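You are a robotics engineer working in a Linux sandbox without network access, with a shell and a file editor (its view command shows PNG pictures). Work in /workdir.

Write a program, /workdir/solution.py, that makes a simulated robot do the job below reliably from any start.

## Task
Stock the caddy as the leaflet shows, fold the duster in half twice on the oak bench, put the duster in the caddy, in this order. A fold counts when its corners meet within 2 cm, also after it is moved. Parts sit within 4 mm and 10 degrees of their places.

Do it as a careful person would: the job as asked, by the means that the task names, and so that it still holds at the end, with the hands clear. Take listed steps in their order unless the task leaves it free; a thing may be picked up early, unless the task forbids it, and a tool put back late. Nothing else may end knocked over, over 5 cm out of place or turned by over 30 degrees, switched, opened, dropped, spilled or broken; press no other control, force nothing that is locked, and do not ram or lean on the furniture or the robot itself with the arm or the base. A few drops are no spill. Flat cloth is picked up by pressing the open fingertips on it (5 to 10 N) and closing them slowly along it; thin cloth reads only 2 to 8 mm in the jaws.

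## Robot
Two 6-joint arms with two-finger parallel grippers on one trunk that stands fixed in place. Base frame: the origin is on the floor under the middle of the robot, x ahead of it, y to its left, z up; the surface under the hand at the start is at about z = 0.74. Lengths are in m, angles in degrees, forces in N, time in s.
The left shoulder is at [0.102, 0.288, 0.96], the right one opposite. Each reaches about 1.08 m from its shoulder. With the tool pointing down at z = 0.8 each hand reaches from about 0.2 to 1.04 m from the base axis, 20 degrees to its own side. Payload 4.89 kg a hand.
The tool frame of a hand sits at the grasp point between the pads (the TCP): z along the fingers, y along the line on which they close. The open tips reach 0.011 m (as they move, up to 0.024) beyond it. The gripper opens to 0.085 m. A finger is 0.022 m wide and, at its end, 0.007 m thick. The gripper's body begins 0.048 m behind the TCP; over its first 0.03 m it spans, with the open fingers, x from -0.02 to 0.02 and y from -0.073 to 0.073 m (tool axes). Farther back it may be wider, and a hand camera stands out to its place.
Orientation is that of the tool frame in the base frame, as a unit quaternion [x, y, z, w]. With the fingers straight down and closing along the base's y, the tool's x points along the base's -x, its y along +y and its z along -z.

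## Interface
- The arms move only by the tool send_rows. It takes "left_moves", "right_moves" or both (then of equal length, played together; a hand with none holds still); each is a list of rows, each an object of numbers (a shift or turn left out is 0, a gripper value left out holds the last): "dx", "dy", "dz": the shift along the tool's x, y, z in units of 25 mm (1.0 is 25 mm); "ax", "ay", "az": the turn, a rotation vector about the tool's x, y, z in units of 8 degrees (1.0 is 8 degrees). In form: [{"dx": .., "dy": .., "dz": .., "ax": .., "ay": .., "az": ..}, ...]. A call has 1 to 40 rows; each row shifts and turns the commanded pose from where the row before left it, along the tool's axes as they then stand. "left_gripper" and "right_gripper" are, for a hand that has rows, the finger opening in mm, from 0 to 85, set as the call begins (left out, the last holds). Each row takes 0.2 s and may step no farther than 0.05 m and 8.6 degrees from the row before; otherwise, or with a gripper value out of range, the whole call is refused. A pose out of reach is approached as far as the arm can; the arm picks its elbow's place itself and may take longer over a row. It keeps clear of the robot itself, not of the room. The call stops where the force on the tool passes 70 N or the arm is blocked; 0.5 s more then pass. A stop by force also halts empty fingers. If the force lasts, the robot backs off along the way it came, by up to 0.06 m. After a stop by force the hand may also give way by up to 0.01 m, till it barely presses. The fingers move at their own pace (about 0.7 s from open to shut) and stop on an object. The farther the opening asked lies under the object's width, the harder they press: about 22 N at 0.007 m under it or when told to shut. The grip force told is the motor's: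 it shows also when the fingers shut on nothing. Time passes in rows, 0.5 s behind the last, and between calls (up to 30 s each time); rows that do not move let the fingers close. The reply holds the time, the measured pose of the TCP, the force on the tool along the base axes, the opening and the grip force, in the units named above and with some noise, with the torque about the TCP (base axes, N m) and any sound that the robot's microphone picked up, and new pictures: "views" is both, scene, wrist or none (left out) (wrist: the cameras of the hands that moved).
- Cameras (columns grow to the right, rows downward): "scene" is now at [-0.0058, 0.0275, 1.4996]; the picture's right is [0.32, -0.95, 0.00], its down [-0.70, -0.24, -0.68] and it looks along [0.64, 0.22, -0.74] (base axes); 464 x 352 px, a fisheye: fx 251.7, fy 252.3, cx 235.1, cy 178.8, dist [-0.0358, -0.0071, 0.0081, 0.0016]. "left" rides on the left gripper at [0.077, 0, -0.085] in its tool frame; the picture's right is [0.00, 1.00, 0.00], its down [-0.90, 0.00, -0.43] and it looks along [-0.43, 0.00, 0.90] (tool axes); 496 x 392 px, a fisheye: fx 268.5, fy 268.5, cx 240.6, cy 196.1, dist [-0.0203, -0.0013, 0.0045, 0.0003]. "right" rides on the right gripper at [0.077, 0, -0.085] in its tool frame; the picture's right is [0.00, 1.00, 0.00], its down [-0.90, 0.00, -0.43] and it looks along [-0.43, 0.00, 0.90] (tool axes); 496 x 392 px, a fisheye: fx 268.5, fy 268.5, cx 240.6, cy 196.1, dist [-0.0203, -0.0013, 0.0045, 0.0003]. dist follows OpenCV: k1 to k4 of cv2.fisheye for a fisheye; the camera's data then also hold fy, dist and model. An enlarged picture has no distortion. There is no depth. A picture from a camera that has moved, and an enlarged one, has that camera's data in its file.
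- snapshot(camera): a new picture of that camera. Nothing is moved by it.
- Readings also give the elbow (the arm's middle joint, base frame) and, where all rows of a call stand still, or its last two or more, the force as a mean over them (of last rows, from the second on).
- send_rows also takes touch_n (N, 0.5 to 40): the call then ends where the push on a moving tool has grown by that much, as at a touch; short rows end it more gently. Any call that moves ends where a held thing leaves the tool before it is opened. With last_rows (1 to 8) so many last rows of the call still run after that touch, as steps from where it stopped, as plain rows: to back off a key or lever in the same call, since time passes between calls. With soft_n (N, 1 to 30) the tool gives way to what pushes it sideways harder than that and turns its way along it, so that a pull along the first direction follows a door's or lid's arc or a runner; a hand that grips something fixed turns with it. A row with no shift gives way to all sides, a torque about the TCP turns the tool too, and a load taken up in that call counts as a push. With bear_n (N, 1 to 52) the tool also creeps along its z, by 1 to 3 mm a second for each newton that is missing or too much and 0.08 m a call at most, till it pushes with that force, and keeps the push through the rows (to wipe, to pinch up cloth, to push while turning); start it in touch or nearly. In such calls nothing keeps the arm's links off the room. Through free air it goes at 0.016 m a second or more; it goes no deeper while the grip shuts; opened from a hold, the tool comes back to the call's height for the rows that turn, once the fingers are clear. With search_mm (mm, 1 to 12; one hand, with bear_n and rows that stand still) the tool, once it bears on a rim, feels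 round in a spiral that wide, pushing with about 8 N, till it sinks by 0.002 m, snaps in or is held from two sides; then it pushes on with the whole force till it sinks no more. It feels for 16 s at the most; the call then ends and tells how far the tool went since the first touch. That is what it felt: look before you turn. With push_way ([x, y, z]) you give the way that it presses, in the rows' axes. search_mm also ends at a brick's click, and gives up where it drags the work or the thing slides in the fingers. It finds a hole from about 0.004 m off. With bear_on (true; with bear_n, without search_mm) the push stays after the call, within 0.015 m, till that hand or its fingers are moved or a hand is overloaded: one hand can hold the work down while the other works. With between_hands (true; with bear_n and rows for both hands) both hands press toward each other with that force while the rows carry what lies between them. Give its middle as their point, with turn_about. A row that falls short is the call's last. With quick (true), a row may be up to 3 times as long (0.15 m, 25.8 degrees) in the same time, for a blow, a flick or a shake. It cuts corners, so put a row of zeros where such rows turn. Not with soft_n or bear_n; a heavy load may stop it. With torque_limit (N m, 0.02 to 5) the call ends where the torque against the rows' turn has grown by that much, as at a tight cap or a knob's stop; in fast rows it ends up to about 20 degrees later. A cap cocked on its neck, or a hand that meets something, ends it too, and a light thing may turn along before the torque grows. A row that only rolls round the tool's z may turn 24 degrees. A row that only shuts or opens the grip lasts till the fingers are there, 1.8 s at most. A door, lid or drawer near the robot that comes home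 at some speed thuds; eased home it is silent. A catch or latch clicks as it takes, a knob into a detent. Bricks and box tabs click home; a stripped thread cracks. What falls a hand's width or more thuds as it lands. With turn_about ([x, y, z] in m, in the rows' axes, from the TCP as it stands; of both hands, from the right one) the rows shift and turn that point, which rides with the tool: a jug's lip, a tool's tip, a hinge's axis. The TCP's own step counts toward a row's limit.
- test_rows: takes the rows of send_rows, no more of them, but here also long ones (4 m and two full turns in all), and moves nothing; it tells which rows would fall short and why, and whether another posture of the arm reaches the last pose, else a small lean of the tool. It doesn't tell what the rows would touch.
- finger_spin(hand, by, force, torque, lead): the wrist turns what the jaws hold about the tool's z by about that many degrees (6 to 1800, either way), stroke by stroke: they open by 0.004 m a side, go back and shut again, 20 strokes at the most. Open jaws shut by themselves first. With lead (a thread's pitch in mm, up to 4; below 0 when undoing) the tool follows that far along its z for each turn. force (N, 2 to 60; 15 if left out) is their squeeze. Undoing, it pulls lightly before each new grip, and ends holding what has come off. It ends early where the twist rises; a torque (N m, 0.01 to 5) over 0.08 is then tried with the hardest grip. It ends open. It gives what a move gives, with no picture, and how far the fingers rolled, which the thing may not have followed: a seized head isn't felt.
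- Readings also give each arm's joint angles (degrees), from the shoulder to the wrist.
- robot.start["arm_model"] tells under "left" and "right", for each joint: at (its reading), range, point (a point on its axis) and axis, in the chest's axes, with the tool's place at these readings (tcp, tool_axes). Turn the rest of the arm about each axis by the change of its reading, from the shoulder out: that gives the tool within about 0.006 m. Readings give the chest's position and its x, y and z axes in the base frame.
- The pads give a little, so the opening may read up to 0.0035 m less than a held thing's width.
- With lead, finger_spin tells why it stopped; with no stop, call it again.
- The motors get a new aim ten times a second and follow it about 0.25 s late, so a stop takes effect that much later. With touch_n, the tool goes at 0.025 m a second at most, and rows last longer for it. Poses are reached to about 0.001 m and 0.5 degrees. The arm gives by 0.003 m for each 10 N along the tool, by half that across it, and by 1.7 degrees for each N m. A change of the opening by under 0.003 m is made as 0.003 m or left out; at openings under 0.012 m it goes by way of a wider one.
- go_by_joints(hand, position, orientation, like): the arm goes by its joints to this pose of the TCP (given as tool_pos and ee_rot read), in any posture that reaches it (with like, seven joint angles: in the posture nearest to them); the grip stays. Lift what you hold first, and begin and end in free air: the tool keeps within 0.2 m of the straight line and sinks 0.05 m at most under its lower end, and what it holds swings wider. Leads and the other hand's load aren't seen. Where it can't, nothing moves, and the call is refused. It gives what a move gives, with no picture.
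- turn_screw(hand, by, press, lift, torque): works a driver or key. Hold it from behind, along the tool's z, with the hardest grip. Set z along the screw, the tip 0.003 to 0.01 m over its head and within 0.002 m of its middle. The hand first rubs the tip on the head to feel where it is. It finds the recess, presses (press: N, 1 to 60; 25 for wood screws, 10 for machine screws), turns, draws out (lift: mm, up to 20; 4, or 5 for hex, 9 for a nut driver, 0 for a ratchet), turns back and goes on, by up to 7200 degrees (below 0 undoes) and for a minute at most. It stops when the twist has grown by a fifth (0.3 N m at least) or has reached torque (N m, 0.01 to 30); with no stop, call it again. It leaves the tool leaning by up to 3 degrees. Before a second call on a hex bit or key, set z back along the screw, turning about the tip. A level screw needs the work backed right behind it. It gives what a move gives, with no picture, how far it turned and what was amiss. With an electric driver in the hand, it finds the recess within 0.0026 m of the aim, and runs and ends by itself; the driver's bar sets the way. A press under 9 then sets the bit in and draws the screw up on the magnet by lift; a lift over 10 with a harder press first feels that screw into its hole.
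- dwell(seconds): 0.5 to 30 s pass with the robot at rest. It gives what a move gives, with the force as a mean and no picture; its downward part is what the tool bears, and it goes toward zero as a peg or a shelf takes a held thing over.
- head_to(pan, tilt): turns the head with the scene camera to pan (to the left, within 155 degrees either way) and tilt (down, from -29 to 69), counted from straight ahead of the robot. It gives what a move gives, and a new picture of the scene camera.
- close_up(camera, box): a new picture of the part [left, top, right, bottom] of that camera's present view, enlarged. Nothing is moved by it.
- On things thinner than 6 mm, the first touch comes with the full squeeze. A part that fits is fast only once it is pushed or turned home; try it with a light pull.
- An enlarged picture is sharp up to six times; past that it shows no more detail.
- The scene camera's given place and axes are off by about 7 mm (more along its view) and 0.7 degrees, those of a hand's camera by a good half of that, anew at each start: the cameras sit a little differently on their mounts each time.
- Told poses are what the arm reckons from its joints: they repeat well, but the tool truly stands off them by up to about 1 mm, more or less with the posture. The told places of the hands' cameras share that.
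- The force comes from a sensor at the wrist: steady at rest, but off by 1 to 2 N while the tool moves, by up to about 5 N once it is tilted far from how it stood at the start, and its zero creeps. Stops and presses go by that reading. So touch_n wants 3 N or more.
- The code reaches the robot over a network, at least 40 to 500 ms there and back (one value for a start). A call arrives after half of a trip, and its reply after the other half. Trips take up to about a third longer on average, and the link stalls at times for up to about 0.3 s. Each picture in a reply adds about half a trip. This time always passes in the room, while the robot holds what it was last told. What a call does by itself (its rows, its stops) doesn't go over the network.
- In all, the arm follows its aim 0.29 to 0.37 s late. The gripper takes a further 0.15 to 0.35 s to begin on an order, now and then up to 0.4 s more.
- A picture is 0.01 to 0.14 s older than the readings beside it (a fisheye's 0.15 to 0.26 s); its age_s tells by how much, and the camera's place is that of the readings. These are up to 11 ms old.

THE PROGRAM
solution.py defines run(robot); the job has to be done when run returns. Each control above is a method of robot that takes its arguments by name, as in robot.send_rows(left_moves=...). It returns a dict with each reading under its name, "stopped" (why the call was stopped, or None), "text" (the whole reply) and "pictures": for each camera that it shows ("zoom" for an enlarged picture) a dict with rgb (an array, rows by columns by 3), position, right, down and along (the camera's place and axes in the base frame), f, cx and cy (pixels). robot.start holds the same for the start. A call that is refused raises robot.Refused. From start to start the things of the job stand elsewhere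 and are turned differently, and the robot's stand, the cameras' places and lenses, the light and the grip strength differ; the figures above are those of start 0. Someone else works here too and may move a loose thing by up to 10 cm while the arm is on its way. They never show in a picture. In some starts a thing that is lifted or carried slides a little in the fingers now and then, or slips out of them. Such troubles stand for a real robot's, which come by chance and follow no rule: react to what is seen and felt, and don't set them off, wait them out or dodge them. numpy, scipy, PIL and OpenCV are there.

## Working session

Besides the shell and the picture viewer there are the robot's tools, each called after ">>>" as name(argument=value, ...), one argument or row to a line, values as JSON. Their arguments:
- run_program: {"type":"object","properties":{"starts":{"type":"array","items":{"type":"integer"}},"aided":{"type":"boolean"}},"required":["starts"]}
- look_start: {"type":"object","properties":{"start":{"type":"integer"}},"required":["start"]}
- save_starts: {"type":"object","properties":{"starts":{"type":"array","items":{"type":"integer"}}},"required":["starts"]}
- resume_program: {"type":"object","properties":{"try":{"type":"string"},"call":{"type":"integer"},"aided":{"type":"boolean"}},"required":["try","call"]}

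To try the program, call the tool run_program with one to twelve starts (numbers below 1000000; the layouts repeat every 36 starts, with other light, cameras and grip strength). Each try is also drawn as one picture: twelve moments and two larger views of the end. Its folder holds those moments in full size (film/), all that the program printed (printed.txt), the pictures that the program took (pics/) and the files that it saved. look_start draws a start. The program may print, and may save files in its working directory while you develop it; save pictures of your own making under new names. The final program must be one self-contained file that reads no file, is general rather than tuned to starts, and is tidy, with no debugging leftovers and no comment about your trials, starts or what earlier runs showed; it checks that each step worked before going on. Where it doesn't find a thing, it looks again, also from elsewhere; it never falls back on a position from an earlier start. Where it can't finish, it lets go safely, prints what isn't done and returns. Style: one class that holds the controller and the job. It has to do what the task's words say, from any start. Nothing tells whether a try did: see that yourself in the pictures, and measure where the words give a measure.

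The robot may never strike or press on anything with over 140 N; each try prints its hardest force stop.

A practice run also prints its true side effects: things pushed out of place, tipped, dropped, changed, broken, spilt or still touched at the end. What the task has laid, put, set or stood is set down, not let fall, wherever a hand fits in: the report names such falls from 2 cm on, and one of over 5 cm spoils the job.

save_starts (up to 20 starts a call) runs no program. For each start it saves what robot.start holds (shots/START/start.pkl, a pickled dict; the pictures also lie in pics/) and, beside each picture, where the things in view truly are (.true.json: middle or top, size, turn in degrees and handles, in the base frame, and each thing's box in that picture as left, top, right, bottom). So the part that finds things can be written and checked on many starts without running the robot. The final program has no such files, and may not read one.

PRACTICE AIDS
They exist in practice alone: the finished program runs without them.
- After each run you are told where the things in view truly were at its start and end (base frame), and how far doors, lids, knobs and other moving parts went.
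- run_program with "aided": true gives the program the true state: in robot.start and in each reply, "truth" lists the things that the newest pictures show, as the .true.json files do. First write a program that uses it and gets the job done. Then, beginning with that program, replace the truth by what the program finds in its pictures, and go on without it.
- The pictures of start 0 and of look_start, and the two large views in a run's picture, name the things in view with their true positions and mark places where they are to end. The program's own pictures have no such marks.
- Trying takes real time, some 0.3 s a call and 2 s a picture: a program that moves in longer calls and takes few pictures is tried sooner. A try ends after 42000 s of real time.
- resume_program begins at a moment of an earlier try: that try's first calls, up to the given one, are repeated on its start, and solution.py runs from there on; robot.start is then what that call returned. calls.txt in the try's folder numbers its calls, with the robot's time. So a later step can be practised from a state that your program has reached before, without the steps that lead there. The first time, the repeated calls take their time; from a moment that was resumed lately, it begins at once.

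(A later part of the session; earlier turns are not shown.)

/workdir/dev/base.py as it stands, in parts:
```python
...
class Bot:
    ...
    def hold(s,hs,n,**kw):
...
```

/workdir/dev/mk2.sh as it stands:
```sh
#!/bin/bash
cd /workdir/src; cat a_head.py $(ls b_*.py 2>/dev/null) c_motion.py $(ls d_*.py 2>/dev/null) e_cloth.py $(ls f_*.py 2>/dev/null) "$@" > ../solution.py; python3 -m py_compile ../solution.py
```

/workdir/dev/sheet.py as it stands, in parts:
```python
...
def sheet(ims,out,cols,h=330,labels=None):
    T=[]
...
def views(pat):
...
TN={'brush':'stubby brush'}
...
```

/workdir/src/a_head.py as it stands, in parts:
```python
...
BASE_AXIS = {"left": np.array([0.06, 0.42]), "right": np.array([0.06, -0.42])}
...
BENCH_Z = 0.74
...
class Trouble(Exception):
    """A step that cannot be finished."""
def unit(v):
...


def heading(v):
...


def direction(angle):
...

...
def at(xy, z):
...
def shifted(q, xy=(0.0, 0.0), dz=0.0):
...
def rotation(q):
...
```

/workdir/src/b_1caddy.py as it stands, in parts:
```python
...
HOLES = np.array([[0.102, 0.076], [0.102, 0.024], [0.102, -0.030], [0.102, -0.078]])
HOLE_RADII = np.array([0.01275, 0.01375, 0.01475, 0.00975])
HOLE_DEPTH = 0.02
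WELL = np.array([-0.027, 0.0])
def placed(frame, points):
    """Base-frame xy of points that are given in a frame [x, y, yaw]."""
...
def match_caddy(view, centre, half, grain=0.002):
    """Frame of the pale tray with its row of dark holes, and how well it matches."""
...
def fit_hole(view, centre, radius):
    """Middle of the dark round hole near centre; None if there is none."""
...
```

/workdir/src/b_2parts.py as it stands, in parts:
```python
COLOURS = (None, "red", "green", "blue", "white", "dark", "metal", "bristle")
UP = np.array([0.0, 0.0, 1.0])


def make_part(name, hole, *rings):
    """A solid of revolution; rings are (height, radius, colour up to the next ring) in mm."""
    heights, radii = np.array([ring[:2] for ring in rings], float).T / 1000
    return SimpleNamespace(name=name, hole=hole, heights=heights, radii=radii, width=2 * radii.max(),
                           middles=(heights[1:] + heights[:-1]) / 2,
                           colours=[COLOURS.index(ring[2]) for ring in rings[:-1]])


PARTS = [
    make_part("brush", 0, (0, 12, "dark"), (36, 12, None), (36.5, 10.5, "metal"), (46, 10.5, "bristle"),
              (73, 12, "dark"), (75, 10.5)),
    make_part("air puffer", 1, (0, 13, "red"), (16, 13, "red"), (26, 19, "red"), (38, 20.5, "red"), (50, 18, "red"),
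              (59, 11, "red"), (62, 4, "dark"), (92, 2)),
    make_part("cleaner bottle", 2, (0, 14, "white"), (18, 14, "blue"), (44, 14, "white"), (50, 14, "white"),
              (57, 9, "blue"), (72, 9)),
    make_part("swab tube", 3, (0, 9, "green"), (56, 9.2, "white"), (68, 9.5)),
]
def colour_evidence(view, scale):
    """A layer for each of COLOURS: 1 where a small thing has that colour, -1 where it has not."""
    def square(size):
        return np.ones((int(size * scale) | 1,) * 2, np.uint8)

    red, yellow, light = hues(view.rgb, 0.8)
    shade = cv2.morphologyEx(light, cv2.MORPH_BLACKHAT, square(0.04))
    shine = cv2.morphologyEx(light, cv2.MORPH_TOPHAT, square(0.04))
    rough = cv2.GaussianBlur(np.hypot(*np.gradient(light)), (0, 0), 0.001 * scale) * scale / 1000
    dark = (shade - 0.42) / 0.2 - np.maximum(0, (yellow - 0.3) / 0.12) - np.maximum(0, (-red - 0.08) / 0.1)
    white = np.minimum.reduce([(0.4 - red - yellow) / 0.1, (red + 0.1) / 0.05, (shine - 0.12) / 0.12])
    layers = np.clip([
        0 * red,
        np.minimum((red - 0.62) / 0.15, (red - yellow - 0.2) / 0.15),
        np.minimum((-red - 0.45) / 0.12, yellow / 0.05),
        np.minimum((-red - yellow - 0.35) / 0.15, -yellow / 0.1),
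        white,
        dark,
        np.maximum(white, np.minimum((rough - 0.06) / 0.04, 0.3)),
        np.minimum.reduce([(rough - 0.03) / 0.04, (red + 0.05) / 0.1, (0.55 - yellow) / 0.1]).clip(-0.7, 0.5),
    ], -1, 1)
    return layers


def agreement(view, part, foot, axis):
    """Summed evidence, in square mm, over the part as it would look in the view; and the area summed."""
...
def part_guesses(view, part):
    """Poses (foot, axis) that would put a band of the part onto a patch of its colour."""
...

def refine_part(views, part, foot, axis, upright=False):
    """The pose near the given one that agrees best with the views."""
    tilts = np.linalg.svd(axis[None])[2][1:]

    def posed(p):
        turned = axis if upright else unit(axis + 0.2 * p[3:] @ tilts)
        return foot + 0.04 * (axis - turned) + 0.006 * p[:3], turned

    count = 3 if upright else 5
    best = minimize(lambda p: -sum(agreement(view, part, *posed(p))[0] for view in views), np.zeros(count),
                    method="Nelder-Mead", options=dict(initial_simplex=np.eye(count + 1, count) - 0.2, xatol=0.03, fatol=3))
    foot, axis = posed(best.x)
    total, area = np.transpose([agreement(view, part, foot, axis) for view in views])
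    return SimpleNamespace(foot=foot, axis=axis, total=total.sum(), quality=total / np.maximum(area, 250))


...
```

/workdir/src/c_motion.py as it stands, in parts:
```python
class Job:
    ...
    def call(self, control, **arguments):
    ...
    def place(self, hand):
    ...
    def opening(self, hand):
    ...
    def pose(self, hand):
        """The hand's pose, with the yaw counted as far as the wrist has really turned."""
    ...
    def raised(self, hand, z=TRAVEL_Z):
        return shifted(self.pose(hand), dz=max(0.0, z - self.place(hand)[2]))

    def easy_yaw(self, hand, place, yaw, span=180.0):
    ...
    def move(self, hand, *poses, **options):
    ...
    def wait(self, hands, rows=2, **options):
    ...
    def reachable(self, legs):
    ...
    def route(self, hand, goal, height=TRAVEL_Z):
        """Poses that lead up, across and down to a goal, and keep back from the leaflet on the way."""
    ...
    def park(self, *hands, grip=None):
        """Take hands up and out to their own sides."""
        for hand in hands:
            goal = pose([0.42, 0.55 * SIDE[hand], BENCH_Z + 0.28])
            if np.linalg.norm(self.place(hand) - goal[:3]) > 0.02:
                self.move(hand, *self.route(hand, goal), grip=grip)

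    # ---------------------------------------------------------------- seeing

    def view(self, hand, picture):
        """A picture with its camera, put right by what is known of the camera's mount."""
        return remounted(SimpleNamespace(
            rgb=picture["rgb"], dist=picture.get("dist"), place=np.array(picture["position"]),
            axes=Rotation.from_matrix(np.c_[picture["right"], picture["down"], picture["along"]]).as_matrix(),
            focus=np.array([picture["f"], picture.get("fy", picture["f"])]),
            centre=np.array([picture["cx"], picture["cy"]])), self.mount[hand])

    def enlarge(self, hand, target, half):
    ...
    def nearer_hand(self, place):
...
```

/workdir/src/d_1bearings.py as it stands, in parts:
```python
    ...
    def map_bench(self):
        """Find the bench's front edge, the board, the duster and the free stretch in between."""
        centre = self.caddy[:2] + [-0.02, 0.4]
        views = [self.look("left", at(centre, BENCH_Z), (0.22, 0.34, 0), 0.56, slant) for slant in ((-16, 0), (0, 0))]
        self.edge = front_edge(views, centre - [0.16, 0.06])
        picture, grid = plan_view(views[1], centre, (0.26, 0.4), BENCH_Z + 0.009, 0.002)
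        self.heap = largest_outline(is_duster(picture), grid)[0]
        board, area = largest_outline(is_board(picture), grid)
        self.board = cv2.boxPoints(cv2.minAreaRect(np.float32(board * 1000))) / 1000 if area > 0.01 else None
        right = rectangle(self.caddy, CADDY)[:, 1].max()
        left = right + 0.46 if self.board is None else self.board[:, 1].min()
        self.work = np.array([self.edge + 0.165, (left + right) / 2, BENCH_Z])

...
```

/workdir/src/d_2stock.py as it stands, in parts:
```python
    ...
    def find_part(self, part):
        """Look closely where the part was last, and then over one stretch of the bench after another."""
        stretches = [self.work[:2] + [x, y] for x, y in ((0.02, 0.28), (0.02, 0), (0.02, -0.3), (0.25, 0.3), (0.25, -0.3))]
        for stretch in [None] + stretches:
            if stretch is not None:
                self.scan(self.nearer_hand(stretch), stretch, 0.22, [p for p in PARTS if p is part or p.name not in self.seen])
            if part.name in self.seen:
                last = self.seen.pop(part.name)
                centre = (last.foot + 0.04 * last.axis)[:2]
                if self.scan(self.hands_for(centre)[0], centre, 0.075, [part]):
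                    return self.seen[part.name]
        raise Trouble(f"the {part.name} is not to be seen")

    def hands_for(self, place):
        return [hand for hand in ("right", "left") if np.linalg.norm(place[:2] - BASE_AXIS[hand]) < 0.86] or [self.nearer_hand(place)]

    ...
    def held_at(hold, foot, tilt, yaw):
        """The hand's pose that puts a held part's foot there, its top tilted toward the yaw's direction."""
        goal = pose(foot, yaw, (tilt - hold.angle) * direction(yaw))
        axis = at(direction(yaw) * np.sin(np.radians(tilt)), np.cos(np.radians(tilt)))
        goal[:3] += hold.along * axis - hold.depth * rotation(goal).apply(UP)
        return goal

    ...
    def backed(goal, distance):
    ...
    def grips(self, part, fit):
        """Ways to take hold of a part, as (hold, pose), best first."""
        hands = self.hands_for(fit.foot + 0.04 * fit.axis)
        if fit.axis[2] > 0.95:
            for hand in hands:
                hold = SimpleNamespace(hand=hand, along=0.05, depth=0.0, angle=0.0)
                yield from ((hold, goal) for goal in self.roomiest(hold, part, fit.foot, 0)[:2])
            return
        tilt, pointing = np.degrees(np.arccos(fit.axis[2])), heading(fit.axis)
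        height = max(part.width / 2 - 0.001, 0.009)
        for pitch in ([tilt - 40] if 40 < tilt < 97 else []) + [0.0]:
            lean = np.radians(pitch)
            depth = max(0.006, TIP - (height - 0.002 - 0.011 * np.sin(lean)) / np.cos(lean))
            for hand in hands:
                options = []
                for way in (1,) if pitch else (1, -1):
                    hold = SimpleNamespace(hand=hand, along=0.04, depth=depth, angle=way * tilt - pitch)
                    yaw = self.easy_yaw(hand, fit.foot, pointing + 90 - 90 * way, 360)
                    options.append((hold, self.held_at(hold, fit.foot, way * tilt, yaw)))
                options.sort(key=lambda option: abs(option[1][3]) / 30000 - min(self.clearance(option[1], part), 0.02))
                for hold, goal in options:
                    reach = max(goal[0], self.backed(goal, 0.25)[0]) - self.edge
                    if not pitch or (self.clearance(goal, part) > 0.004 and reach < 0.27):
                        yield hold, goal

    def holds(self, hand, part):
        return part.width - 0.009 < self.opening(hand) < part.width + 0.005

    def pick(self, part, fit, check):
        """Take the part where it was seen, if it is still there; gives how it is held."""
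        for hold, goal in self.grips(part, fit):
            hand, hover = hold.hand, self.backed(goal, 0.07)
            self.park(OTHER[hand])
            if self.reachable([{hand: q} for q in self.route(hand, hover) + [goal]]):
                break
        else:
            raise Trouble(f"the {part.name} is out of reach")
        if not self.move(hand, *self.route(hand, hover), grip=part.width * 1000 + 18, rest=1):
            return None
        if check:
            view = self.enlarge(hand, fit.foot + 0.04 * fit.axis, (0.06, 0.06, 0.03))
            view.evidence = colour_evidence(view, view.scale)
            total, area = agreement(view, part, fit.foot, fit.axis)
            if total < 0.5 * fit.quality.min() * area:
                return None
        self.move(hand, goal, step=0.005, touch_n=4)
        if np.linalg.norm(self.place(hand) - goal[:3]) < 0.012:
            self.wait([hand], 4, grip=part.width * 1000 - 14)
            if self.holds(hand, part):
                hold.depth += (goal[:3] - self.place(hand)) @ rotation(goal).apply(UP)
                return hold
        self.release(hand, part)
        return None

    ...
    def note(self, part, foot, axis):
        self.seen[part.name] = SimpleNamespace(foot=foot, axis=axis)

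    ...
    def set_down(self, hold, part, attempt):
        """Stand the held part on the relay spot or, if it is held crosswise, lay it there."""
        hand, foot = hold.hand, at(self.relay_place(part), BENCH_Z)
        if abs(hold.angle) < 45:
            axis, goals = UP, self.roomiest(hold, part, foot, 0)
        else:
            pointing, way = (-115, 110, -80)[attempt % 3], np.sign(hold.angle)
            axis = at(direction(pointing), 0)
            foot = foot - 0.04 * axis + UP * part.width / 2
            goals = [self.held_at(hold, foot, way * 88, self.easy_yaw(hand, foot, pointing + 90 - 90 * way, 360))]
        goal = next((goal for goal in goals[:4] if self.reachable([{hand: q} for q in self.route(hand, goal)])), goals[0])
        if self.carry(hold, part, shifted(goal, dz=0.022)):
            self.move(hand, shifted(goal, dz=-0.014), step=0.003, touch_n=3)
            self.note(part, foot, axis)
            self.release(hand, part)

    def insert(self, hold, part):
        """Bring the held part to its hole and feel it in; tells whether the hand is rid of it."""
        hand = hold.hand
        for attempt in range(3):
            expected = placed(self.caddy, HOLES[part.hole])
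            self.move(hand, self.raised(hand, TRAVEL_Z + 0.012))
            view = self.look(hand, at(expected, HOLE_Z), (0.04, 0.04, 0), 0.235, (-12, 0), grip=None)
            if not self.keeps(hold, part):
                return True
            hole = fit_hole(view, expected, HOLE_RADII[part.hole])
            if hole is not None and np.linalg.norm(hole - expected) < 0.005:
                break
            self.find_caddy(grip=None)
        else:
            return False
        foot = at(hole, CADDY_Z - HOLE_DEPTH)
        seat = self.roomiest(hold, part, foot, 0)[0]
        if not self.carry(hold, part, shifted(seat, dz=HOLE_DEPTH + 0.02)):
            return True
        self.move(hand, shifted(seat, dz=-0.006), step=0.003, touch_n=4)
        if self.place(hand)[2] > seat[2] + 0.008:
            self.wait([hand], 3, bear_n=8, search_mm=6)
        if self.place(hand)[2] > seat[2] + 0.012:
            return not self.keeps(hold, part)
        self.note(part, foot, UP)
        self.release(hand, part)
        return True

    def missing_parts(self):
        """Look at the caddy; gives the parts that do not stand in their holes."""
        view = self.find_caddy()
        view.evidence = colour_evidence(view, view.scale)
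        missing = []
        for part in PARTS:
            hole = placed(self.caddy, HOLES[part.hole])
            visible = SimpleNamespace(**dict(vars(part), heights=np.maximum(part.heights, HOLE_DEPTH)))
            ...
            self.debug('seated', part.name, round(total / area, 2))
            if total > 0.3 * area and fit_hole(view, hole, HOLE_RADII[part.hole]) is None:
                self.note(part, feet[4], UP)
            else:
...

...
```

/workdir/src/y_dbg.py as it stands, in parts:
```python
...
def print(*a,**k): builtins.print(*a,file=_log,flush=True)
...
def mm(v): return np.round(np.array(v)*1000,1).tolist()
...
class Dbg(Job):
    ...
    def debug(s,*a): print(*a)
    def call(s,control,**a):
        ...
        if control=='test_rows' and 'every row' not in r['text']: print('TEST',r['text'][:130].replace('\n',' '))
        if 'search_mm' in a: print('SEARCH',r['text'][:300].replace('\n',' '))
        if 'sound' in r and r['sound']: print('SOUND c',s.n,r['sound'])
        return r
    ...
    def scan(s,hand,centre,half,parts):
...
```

View /tmp/m.png

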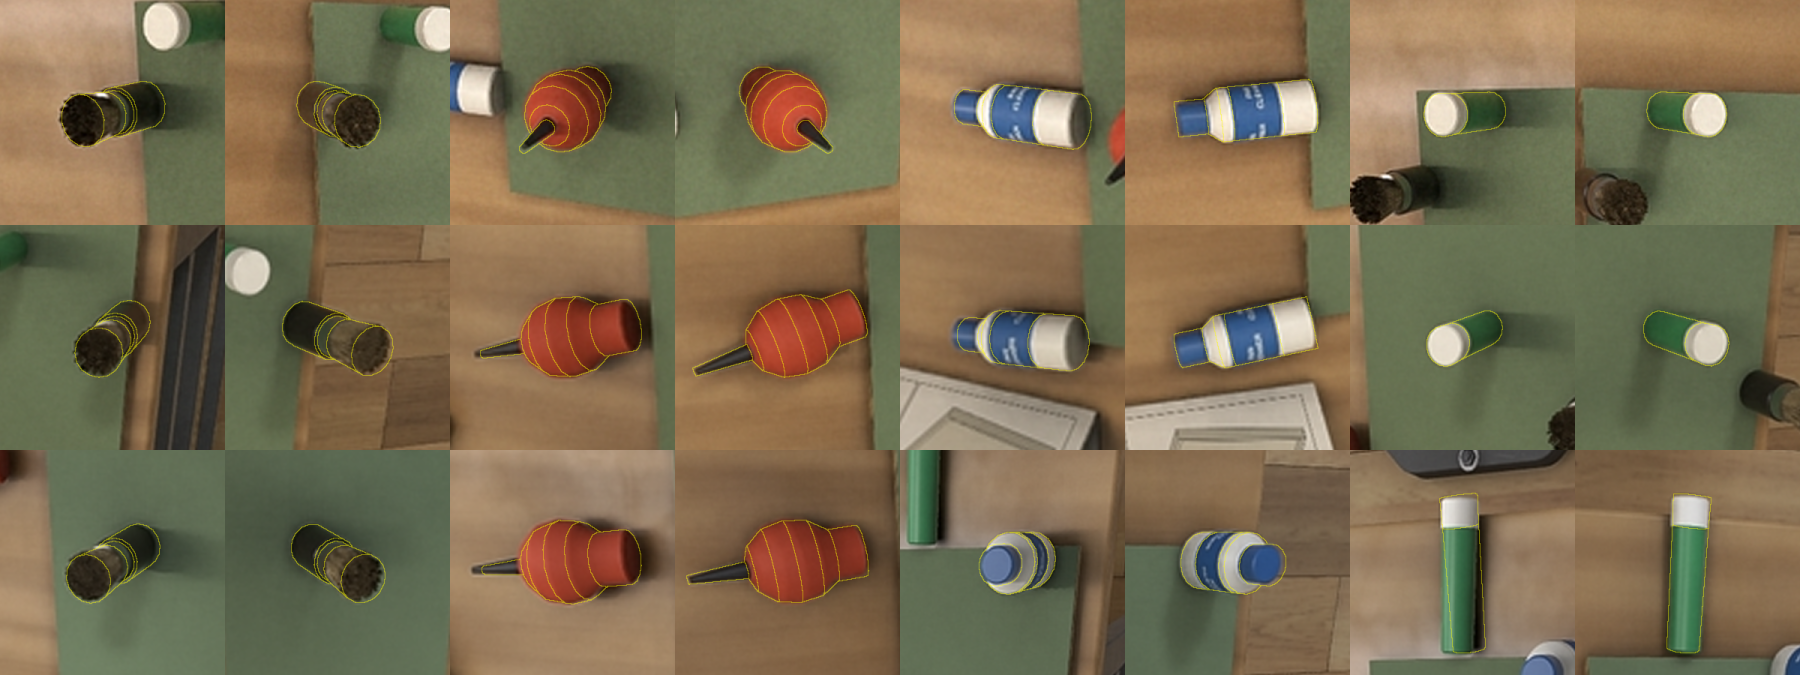

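View /workdir/runs/024_start44/film.png

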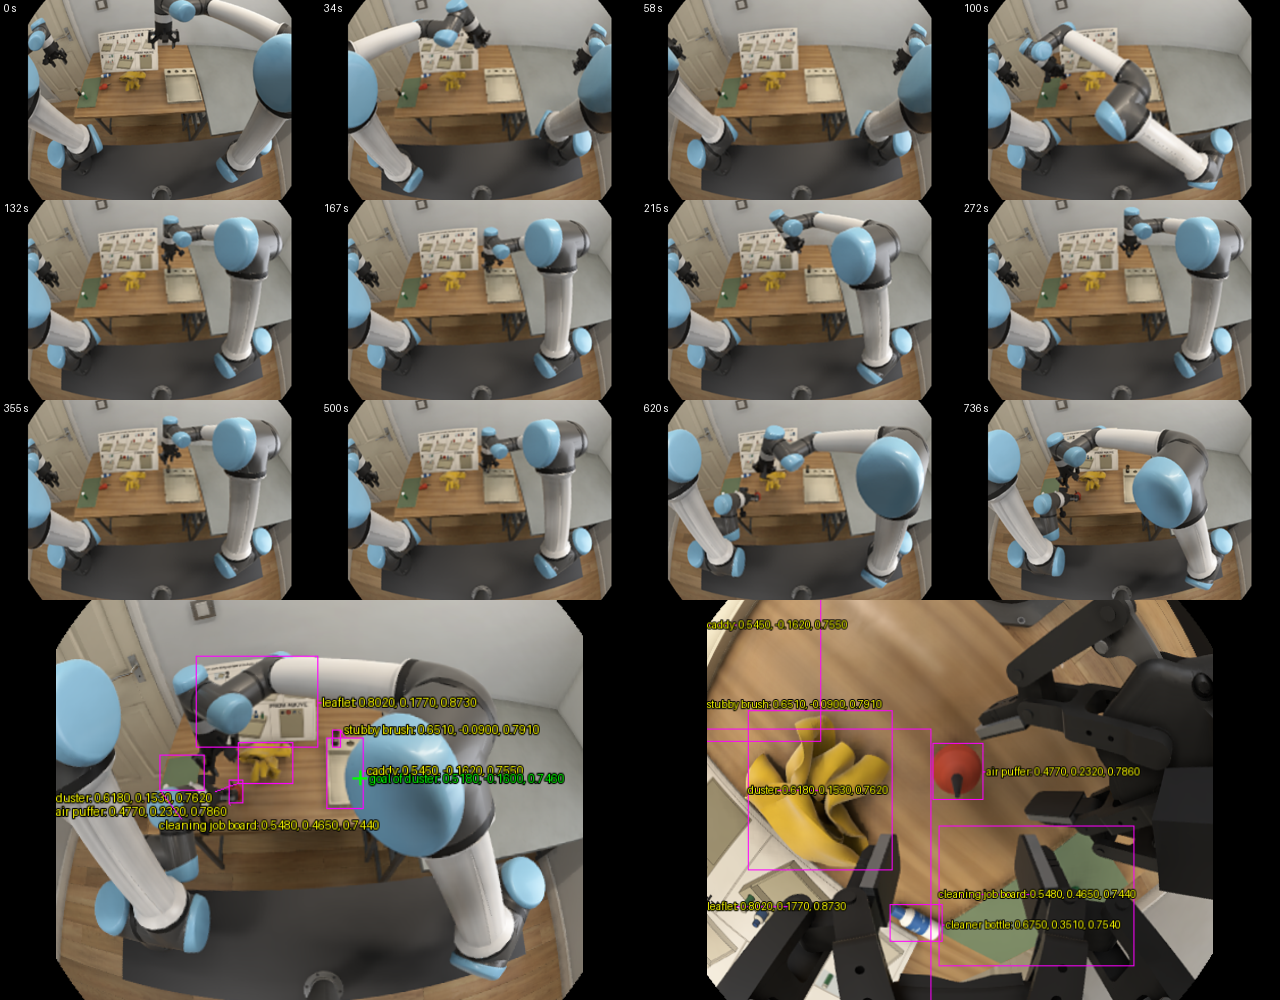

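```bash
cd /workdir
python3 - <<'E'
def sub(p,*pairs):
    s=open(p).read()
    for a,b in pairs:
        assert s.count(a)==1,(p,a,s.count(a)); s=s.replace(a,b)
    open(p,'w').write(s)
open('/workdir/dev/ed.py','w').write('''def sub(p,*pairs):
    p='/workdir/src/'+p; s=open(p).read()
    for a,b in pairs:
        assert s.count(a)==1,(p,a,s.count(a)); s=s.replace(a,b)
    open(p,'w').write(s)
def cut(p,a,b,new):
    p='/workdir/src/'+p; s=open(p).read(); i=s.index(a); j=s.index(b,i) if b else len(s)
    open(p,'w').write(s[:i]+new+s[j:])
''')
exec(open('/workdir/dev/ed.py').read())
sub('b_1caddy.py',('HOLE_DEPTH = 0.02','HOLE_DEPTH = 0.016'))
sub('b_2parts.py',
('np.minimum((-red - 0.45) / 0.12, yellow / 0.05),','np.minimum.reduce([(yellow - red - 0.57) / 0.08, (-red - 0.05) / 0.08, yellow / 0.05]),'),
('(shine - 0.12) / 0.12','(shine - 0.17) / 0.12'),
('def make_part(name, hole, *rings):\n    """A solid of revolution; rings are (height, radius, colour up to the next ring) in mm."""','def make_part(name, hole, rest, *rings):\n    """A solid of revolution that lies at a tilt of rest; rings are (height, radius, colour above) in mm."""'),
('name=name, hole=hole, heights','name=name, hole=hole, rest=rest, heights'),
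('"brush", 0,','"brush", 0, 90,'),('"air puffer", 1,','"air puffer", 1, 80,'),('"cleaner bottle", 2,','"cleaner bottle", 2, 90,'),('"swab tube", 3,','"swab tube", 3, 90,'))
cut('b_2parts.py','def refine_part(',None,'''def leaning(tilt, pointing):
    return at(direction(pointing) * np.sin(np.radians(tilt)), np.cos(np.radians(tilt)))


def refine_part(views, part, middle, axis, turns):
    """The pose near the given one that agrees best with the views; the axis may swing along turns."""
    def posed(p):
        turned = unit(axis + 0.2 * p[3:] @ turns)
        return middle + 0.006 * p[:3] - MIDDLE * turned, turned

    count = 3 + len(turns)
    best = minimize(lambda p: -sum(agreement(view, part, *posed(p))[0] for view in views), np.zeros(count),
                    method="Nelder-Mead", options=dict(initial_simplex=np.eye(count + 1, count) - 0.2, xatol=0.03, fatol=3))
    foot, axis = posed(best.x)
    total, area = np.transpose([agreement(view, part, foot, axis) for view in views])
    return SimpleNamespace(foot=foot, axis=axis, middle=foot + MIDDLE * axis, tilt=np.degrees(np.arccos(axis[2])),
                           total=total.sum(), quality=total / np.maximum(area, 250))


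def locate_part(views, part):
    """Where the part is in views from two sides; None if they do not show it."""
    guesses = [guess for view in views for guess in part_guesses(view, part)]
    guesses.sort(key=lambda guess: -sum(agreement(view, part, *guess)[0] for view in views))
    chosen = guesses[:3] + [guess for guess in guesses[3:] if guess[1] is UP][:1]
    fits = [refine_part(views, part, foot + MIDDLE * axis, axis, np.linalg.svd(axis[None])[2][1:]) for foot, axis in chosen]
    best = max(fits, key=lambda fit: fit.total, default=None)
    if best is None:
        return None
    pointing = heading(best.axis)
    if best.tilt < 30:
        steady = refine_part(views, part, best.middle, UP, np.zeros((0, 3)))
    else:
        steady = refine_part(views, part, best.middle, leaning(part.rest, pointing), leaning(90, pointing + 90)[None])
    return steady if steady.total > 0.85 * best.total else best
''')
sub('b_2parts.py',('UP = np.array([0.0, 0.0, 1.0])','UP = np.array([0.0, 0.0, 1.0])\nMIDDLE = 0.04           # from a part\'s foot to about its middle'))
sub('c_motion.py',
('''        return shifted(self.pose(hand), dz=max(0.0, z - self.place(hand)[2]))
''','''        now = self.pose(hand)
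        return pose(at(now, z), now[3], now[4:] * (now[2] > z - 0.03)) if now[2] < z else now
'''),
('''                self.move(hand, *self.route(hand, goal), grip=grip)
''','''                self.move(hand, *self.route(hand, goal), grip=grip)
            if np.linalg.norm(self.place(hand) - goal[:3]) > 0.08:
                self.untangle(hand, goal)

    def untangle(self, hand, goal):
        """Bring an arm that straight moves leave stuck back to the posture that it began in."""
        try:
            self.call("go_by_joints", hand=hand, position=goal[:3].tolist(), orientation=rotation(goal).as_quat().tolist(),
                      like=list(self.robot.start[hand + "_joint angles"]))
        except self.robot.Refused:
            raise Trouble(f"the {hand} arm is stuck") from None
'''))
s=open('/workdir/src/d_2stock.py').read()
s=s.replace('(last.foot + 0.04 * last.axis)[:2]','last.middle[:2]').replace('fit.foot + 0.04 * fit.axis','fit.middle')
open('/workdir/src/d_2stock.py','w').write(s)
sub('d_2stock.py',
('self.scan(self.hands_for(centre)[0], centre','self.scan(self.hands_for(centre, 0.72)[0], centre'),
('''    def hands_for(self, place):
        return [hand for hand in ("right", "left") if np.linalg.norm(place[:2] - BASE_AXIS[hand]) < 0.86] or [self.nearer_hand(place)]''',
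'''    def hands_for(self, place, reach=0.86):
        near = [hand for hand in ("right", "left") if np.linalg.norm(place[:2] - BASE_AXIS[hand]) < reach]
        return near or [self.nearer_hand(place)]'''),
('''        axis = at(direction(yaw) * np.sin(np.radians(tilt)), np.cos(np.radians(tilt)))
        goal[:3] += hold.along * axis -''','''        goal[:3] += hold.along * leaning(tilt, yaw) -'''),
('''        tilt, pointing = np.degrees(np.arccos(fit.axis[2])), heading(fit.axis)
        height = max(part.width / 2 - 0.001, 0.009)
''','''        tilt, pointing, height = fit.tilt, heading(fit.axis), part.width / 2
        lift = fit.middle[2] - BENCH_Z - height
        foot = fit.foot - UP * lift * (lift < 0.005)
'''),
('hold = SimpleNamespace(hand=hand, along=0.04,','hold = SimpleNamespace(hand=hand, along=MIDDLE,'),
('self.held_at(hold, fit.foot, way * tilt, yaw)','self.held_at(hold, foot, way * tilt, yaw)'),
('''        return part.width - 0.009 < self.opening(hand) < part.width + 0.005''','''        return -0.0095 < self.opening(hand) - part.width < 0.005'''),
('grip=part.width * 1000 - 14','grip=part.width * 1000 - 12'),
('SimpleNamespace(foot=foot, axis=axis)','SimpleNamespace(foot=foot, axis=axis, middle=foot + MIDDLE * axis)'),
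('foot = foot - 0.04 * axis + UP','foot = foot - MIDDLE * axis + UP'),
('way * 88,','way * (part.rest - 1),'),
('''        goal = next((goal for goal in goals[:4] if self.reachable([{hand: q} for q in self.route(hand, goal)])), goals[0])
''','''        goal = next((goal for goal in goals if self.in_reach(hand, goal)), goals[0])
'''),
('''            if self.reachable([{hand: q} for q in self.route(hand, hover) + [goal]]):''','''            if self.in_reach(hand, goal):'''),
('''    def holds(self''','''    def in_reach(self, hand, goal):
        """Whether the hand gets to a pose and can back away from it."""
        back = self.backed(goal, 0.1)
        return self.reachable([{hand: q} for q in self.route(hand, goal) + [back, pose(at(back, 0.93), back[3])]])

    def holds(self'''),
('''        self.move(hand, shifted(seat, dz=-0.006), step=0.003, touch_n=4)
        if self.place(hand)[2] > seat[2] + 0.008:
            self.wait([hand], 3, bear_n=8, search_mm=6)
''','''        self.move(hand, shifted(seat, dz=-0.004), step=0.003, touch_n=10)
        self.debug('TOUCH', round(self.place(hand)[2] - seat[2], 4), self.state[hand + '_wrist_force'], seat[3])
        if self.place(hand)[2] > seat[2] + 0.008:
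            self.wait([hand], 3, bear_n=10, search_mm=4)
'''),
(' and fit_hole(view, hole, HOLE_RADII[part.hole]) is None:',':'))
sub('d_1bearings.py',('self.edge + 0.165','self.edge + 0.168'))
sub('y_dbg.py',("r['text'][:300].replace('\\n',' ')","r['text'][-260:].replace('\\n',' '),list(r)[-6:]"))
E
bash dev/mk2.sh y_dbg.py z3.py; cat > /tmp/h.py <<'E'
exec(open('/workdir/dev/sheet.py').read())
for r in ('024_start38','024_start44','024_start49'):
    V=views(r)
    for d in V[11:13]: v=d['view']; v.evidence=colour_evidence(v,v.scale)
    for p in PARTS:
        f=locate_part([d['view'] for d in V[11:13]],p); t=V[11]['truth'][TN.get(p.name,p.name)]
        print(r,p.name,np.round((f.foot+f.axis*p.heights[-1]/2-t['centre'])*1000,1),round(f.tilt),t['tilt'],np.round(f.quality,2))
    v=V[0]['view']; v.evidence=colour_evidence(v,v.scale); fr,sc=match_caddy(v,np.array([0.58,-0.25]),(0.38,0.42))
    for p in PARTS:
        vis=SimpleNamespace(**dict(vars(p), heights=np.maximum(p.heights, HOLE_DEPTH))); a=agreement(v,vis,at(placed(fr,HOLES[p.hole]),0.754),UP); print('empty',p.name,round(a[0]/a[1],2),end=' ')
    print()
E
python3 /tmp/h.py
```

```text
024_start38 brush [-0.8  2.4 -1.5] 0 0 [0.78 0.48]
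024_start38 air puffer [-0.4  0.   1.2] 0 0 [0.68 0.71]
024_start38 cleaner bottle [ 0.2 -1.1 -1.1] 90 90 [0.4  0.64]
024_start38 swab tube [-0.5  0.7  0.5] 0 0 [0.78 0.82]
empty brush -0.4 empty air puffer -1.0 empty cleaner bottle -0.56 empty swab tube -0.51 
024_start44 brush [-0.1  0.6 -0.7] 0 0 [0.73 0.54]
024_start44 air puffer [-0.3 -0.5 -0.2] 80 80 [0.77 0.85]
024_start44 cleaner bottle [ 0.1 -0.9  0.4] 90 90 [0.42 0.63]
024_start44 swab tube [-0.3 -0.5  1.2] 0 0 [0.82 0.9 ]
empty brush -0.35 empty air puffer -1.0 empty cleaner bottle -0.63 empty swab tube -0.2 
024_start49 brush [ 1.2  1.9 -1.4] 0 0 [0.7  0.63]
024_start49 air puffer [ 1.2  0.9 -0.8] 80 80 [0.76 0.85]
024_start49 cleaner bottle [0.7 0.9 2.6] 0 0 [0.38 0.68]
024_start49 swab tube [0.9 1.4 0.3] 90 89 [0.62 0.8 ]
empty brush -0.29 empty air puffer -1.0 empty cleaner bottle -0.61 empty swab tube -0.21 
```

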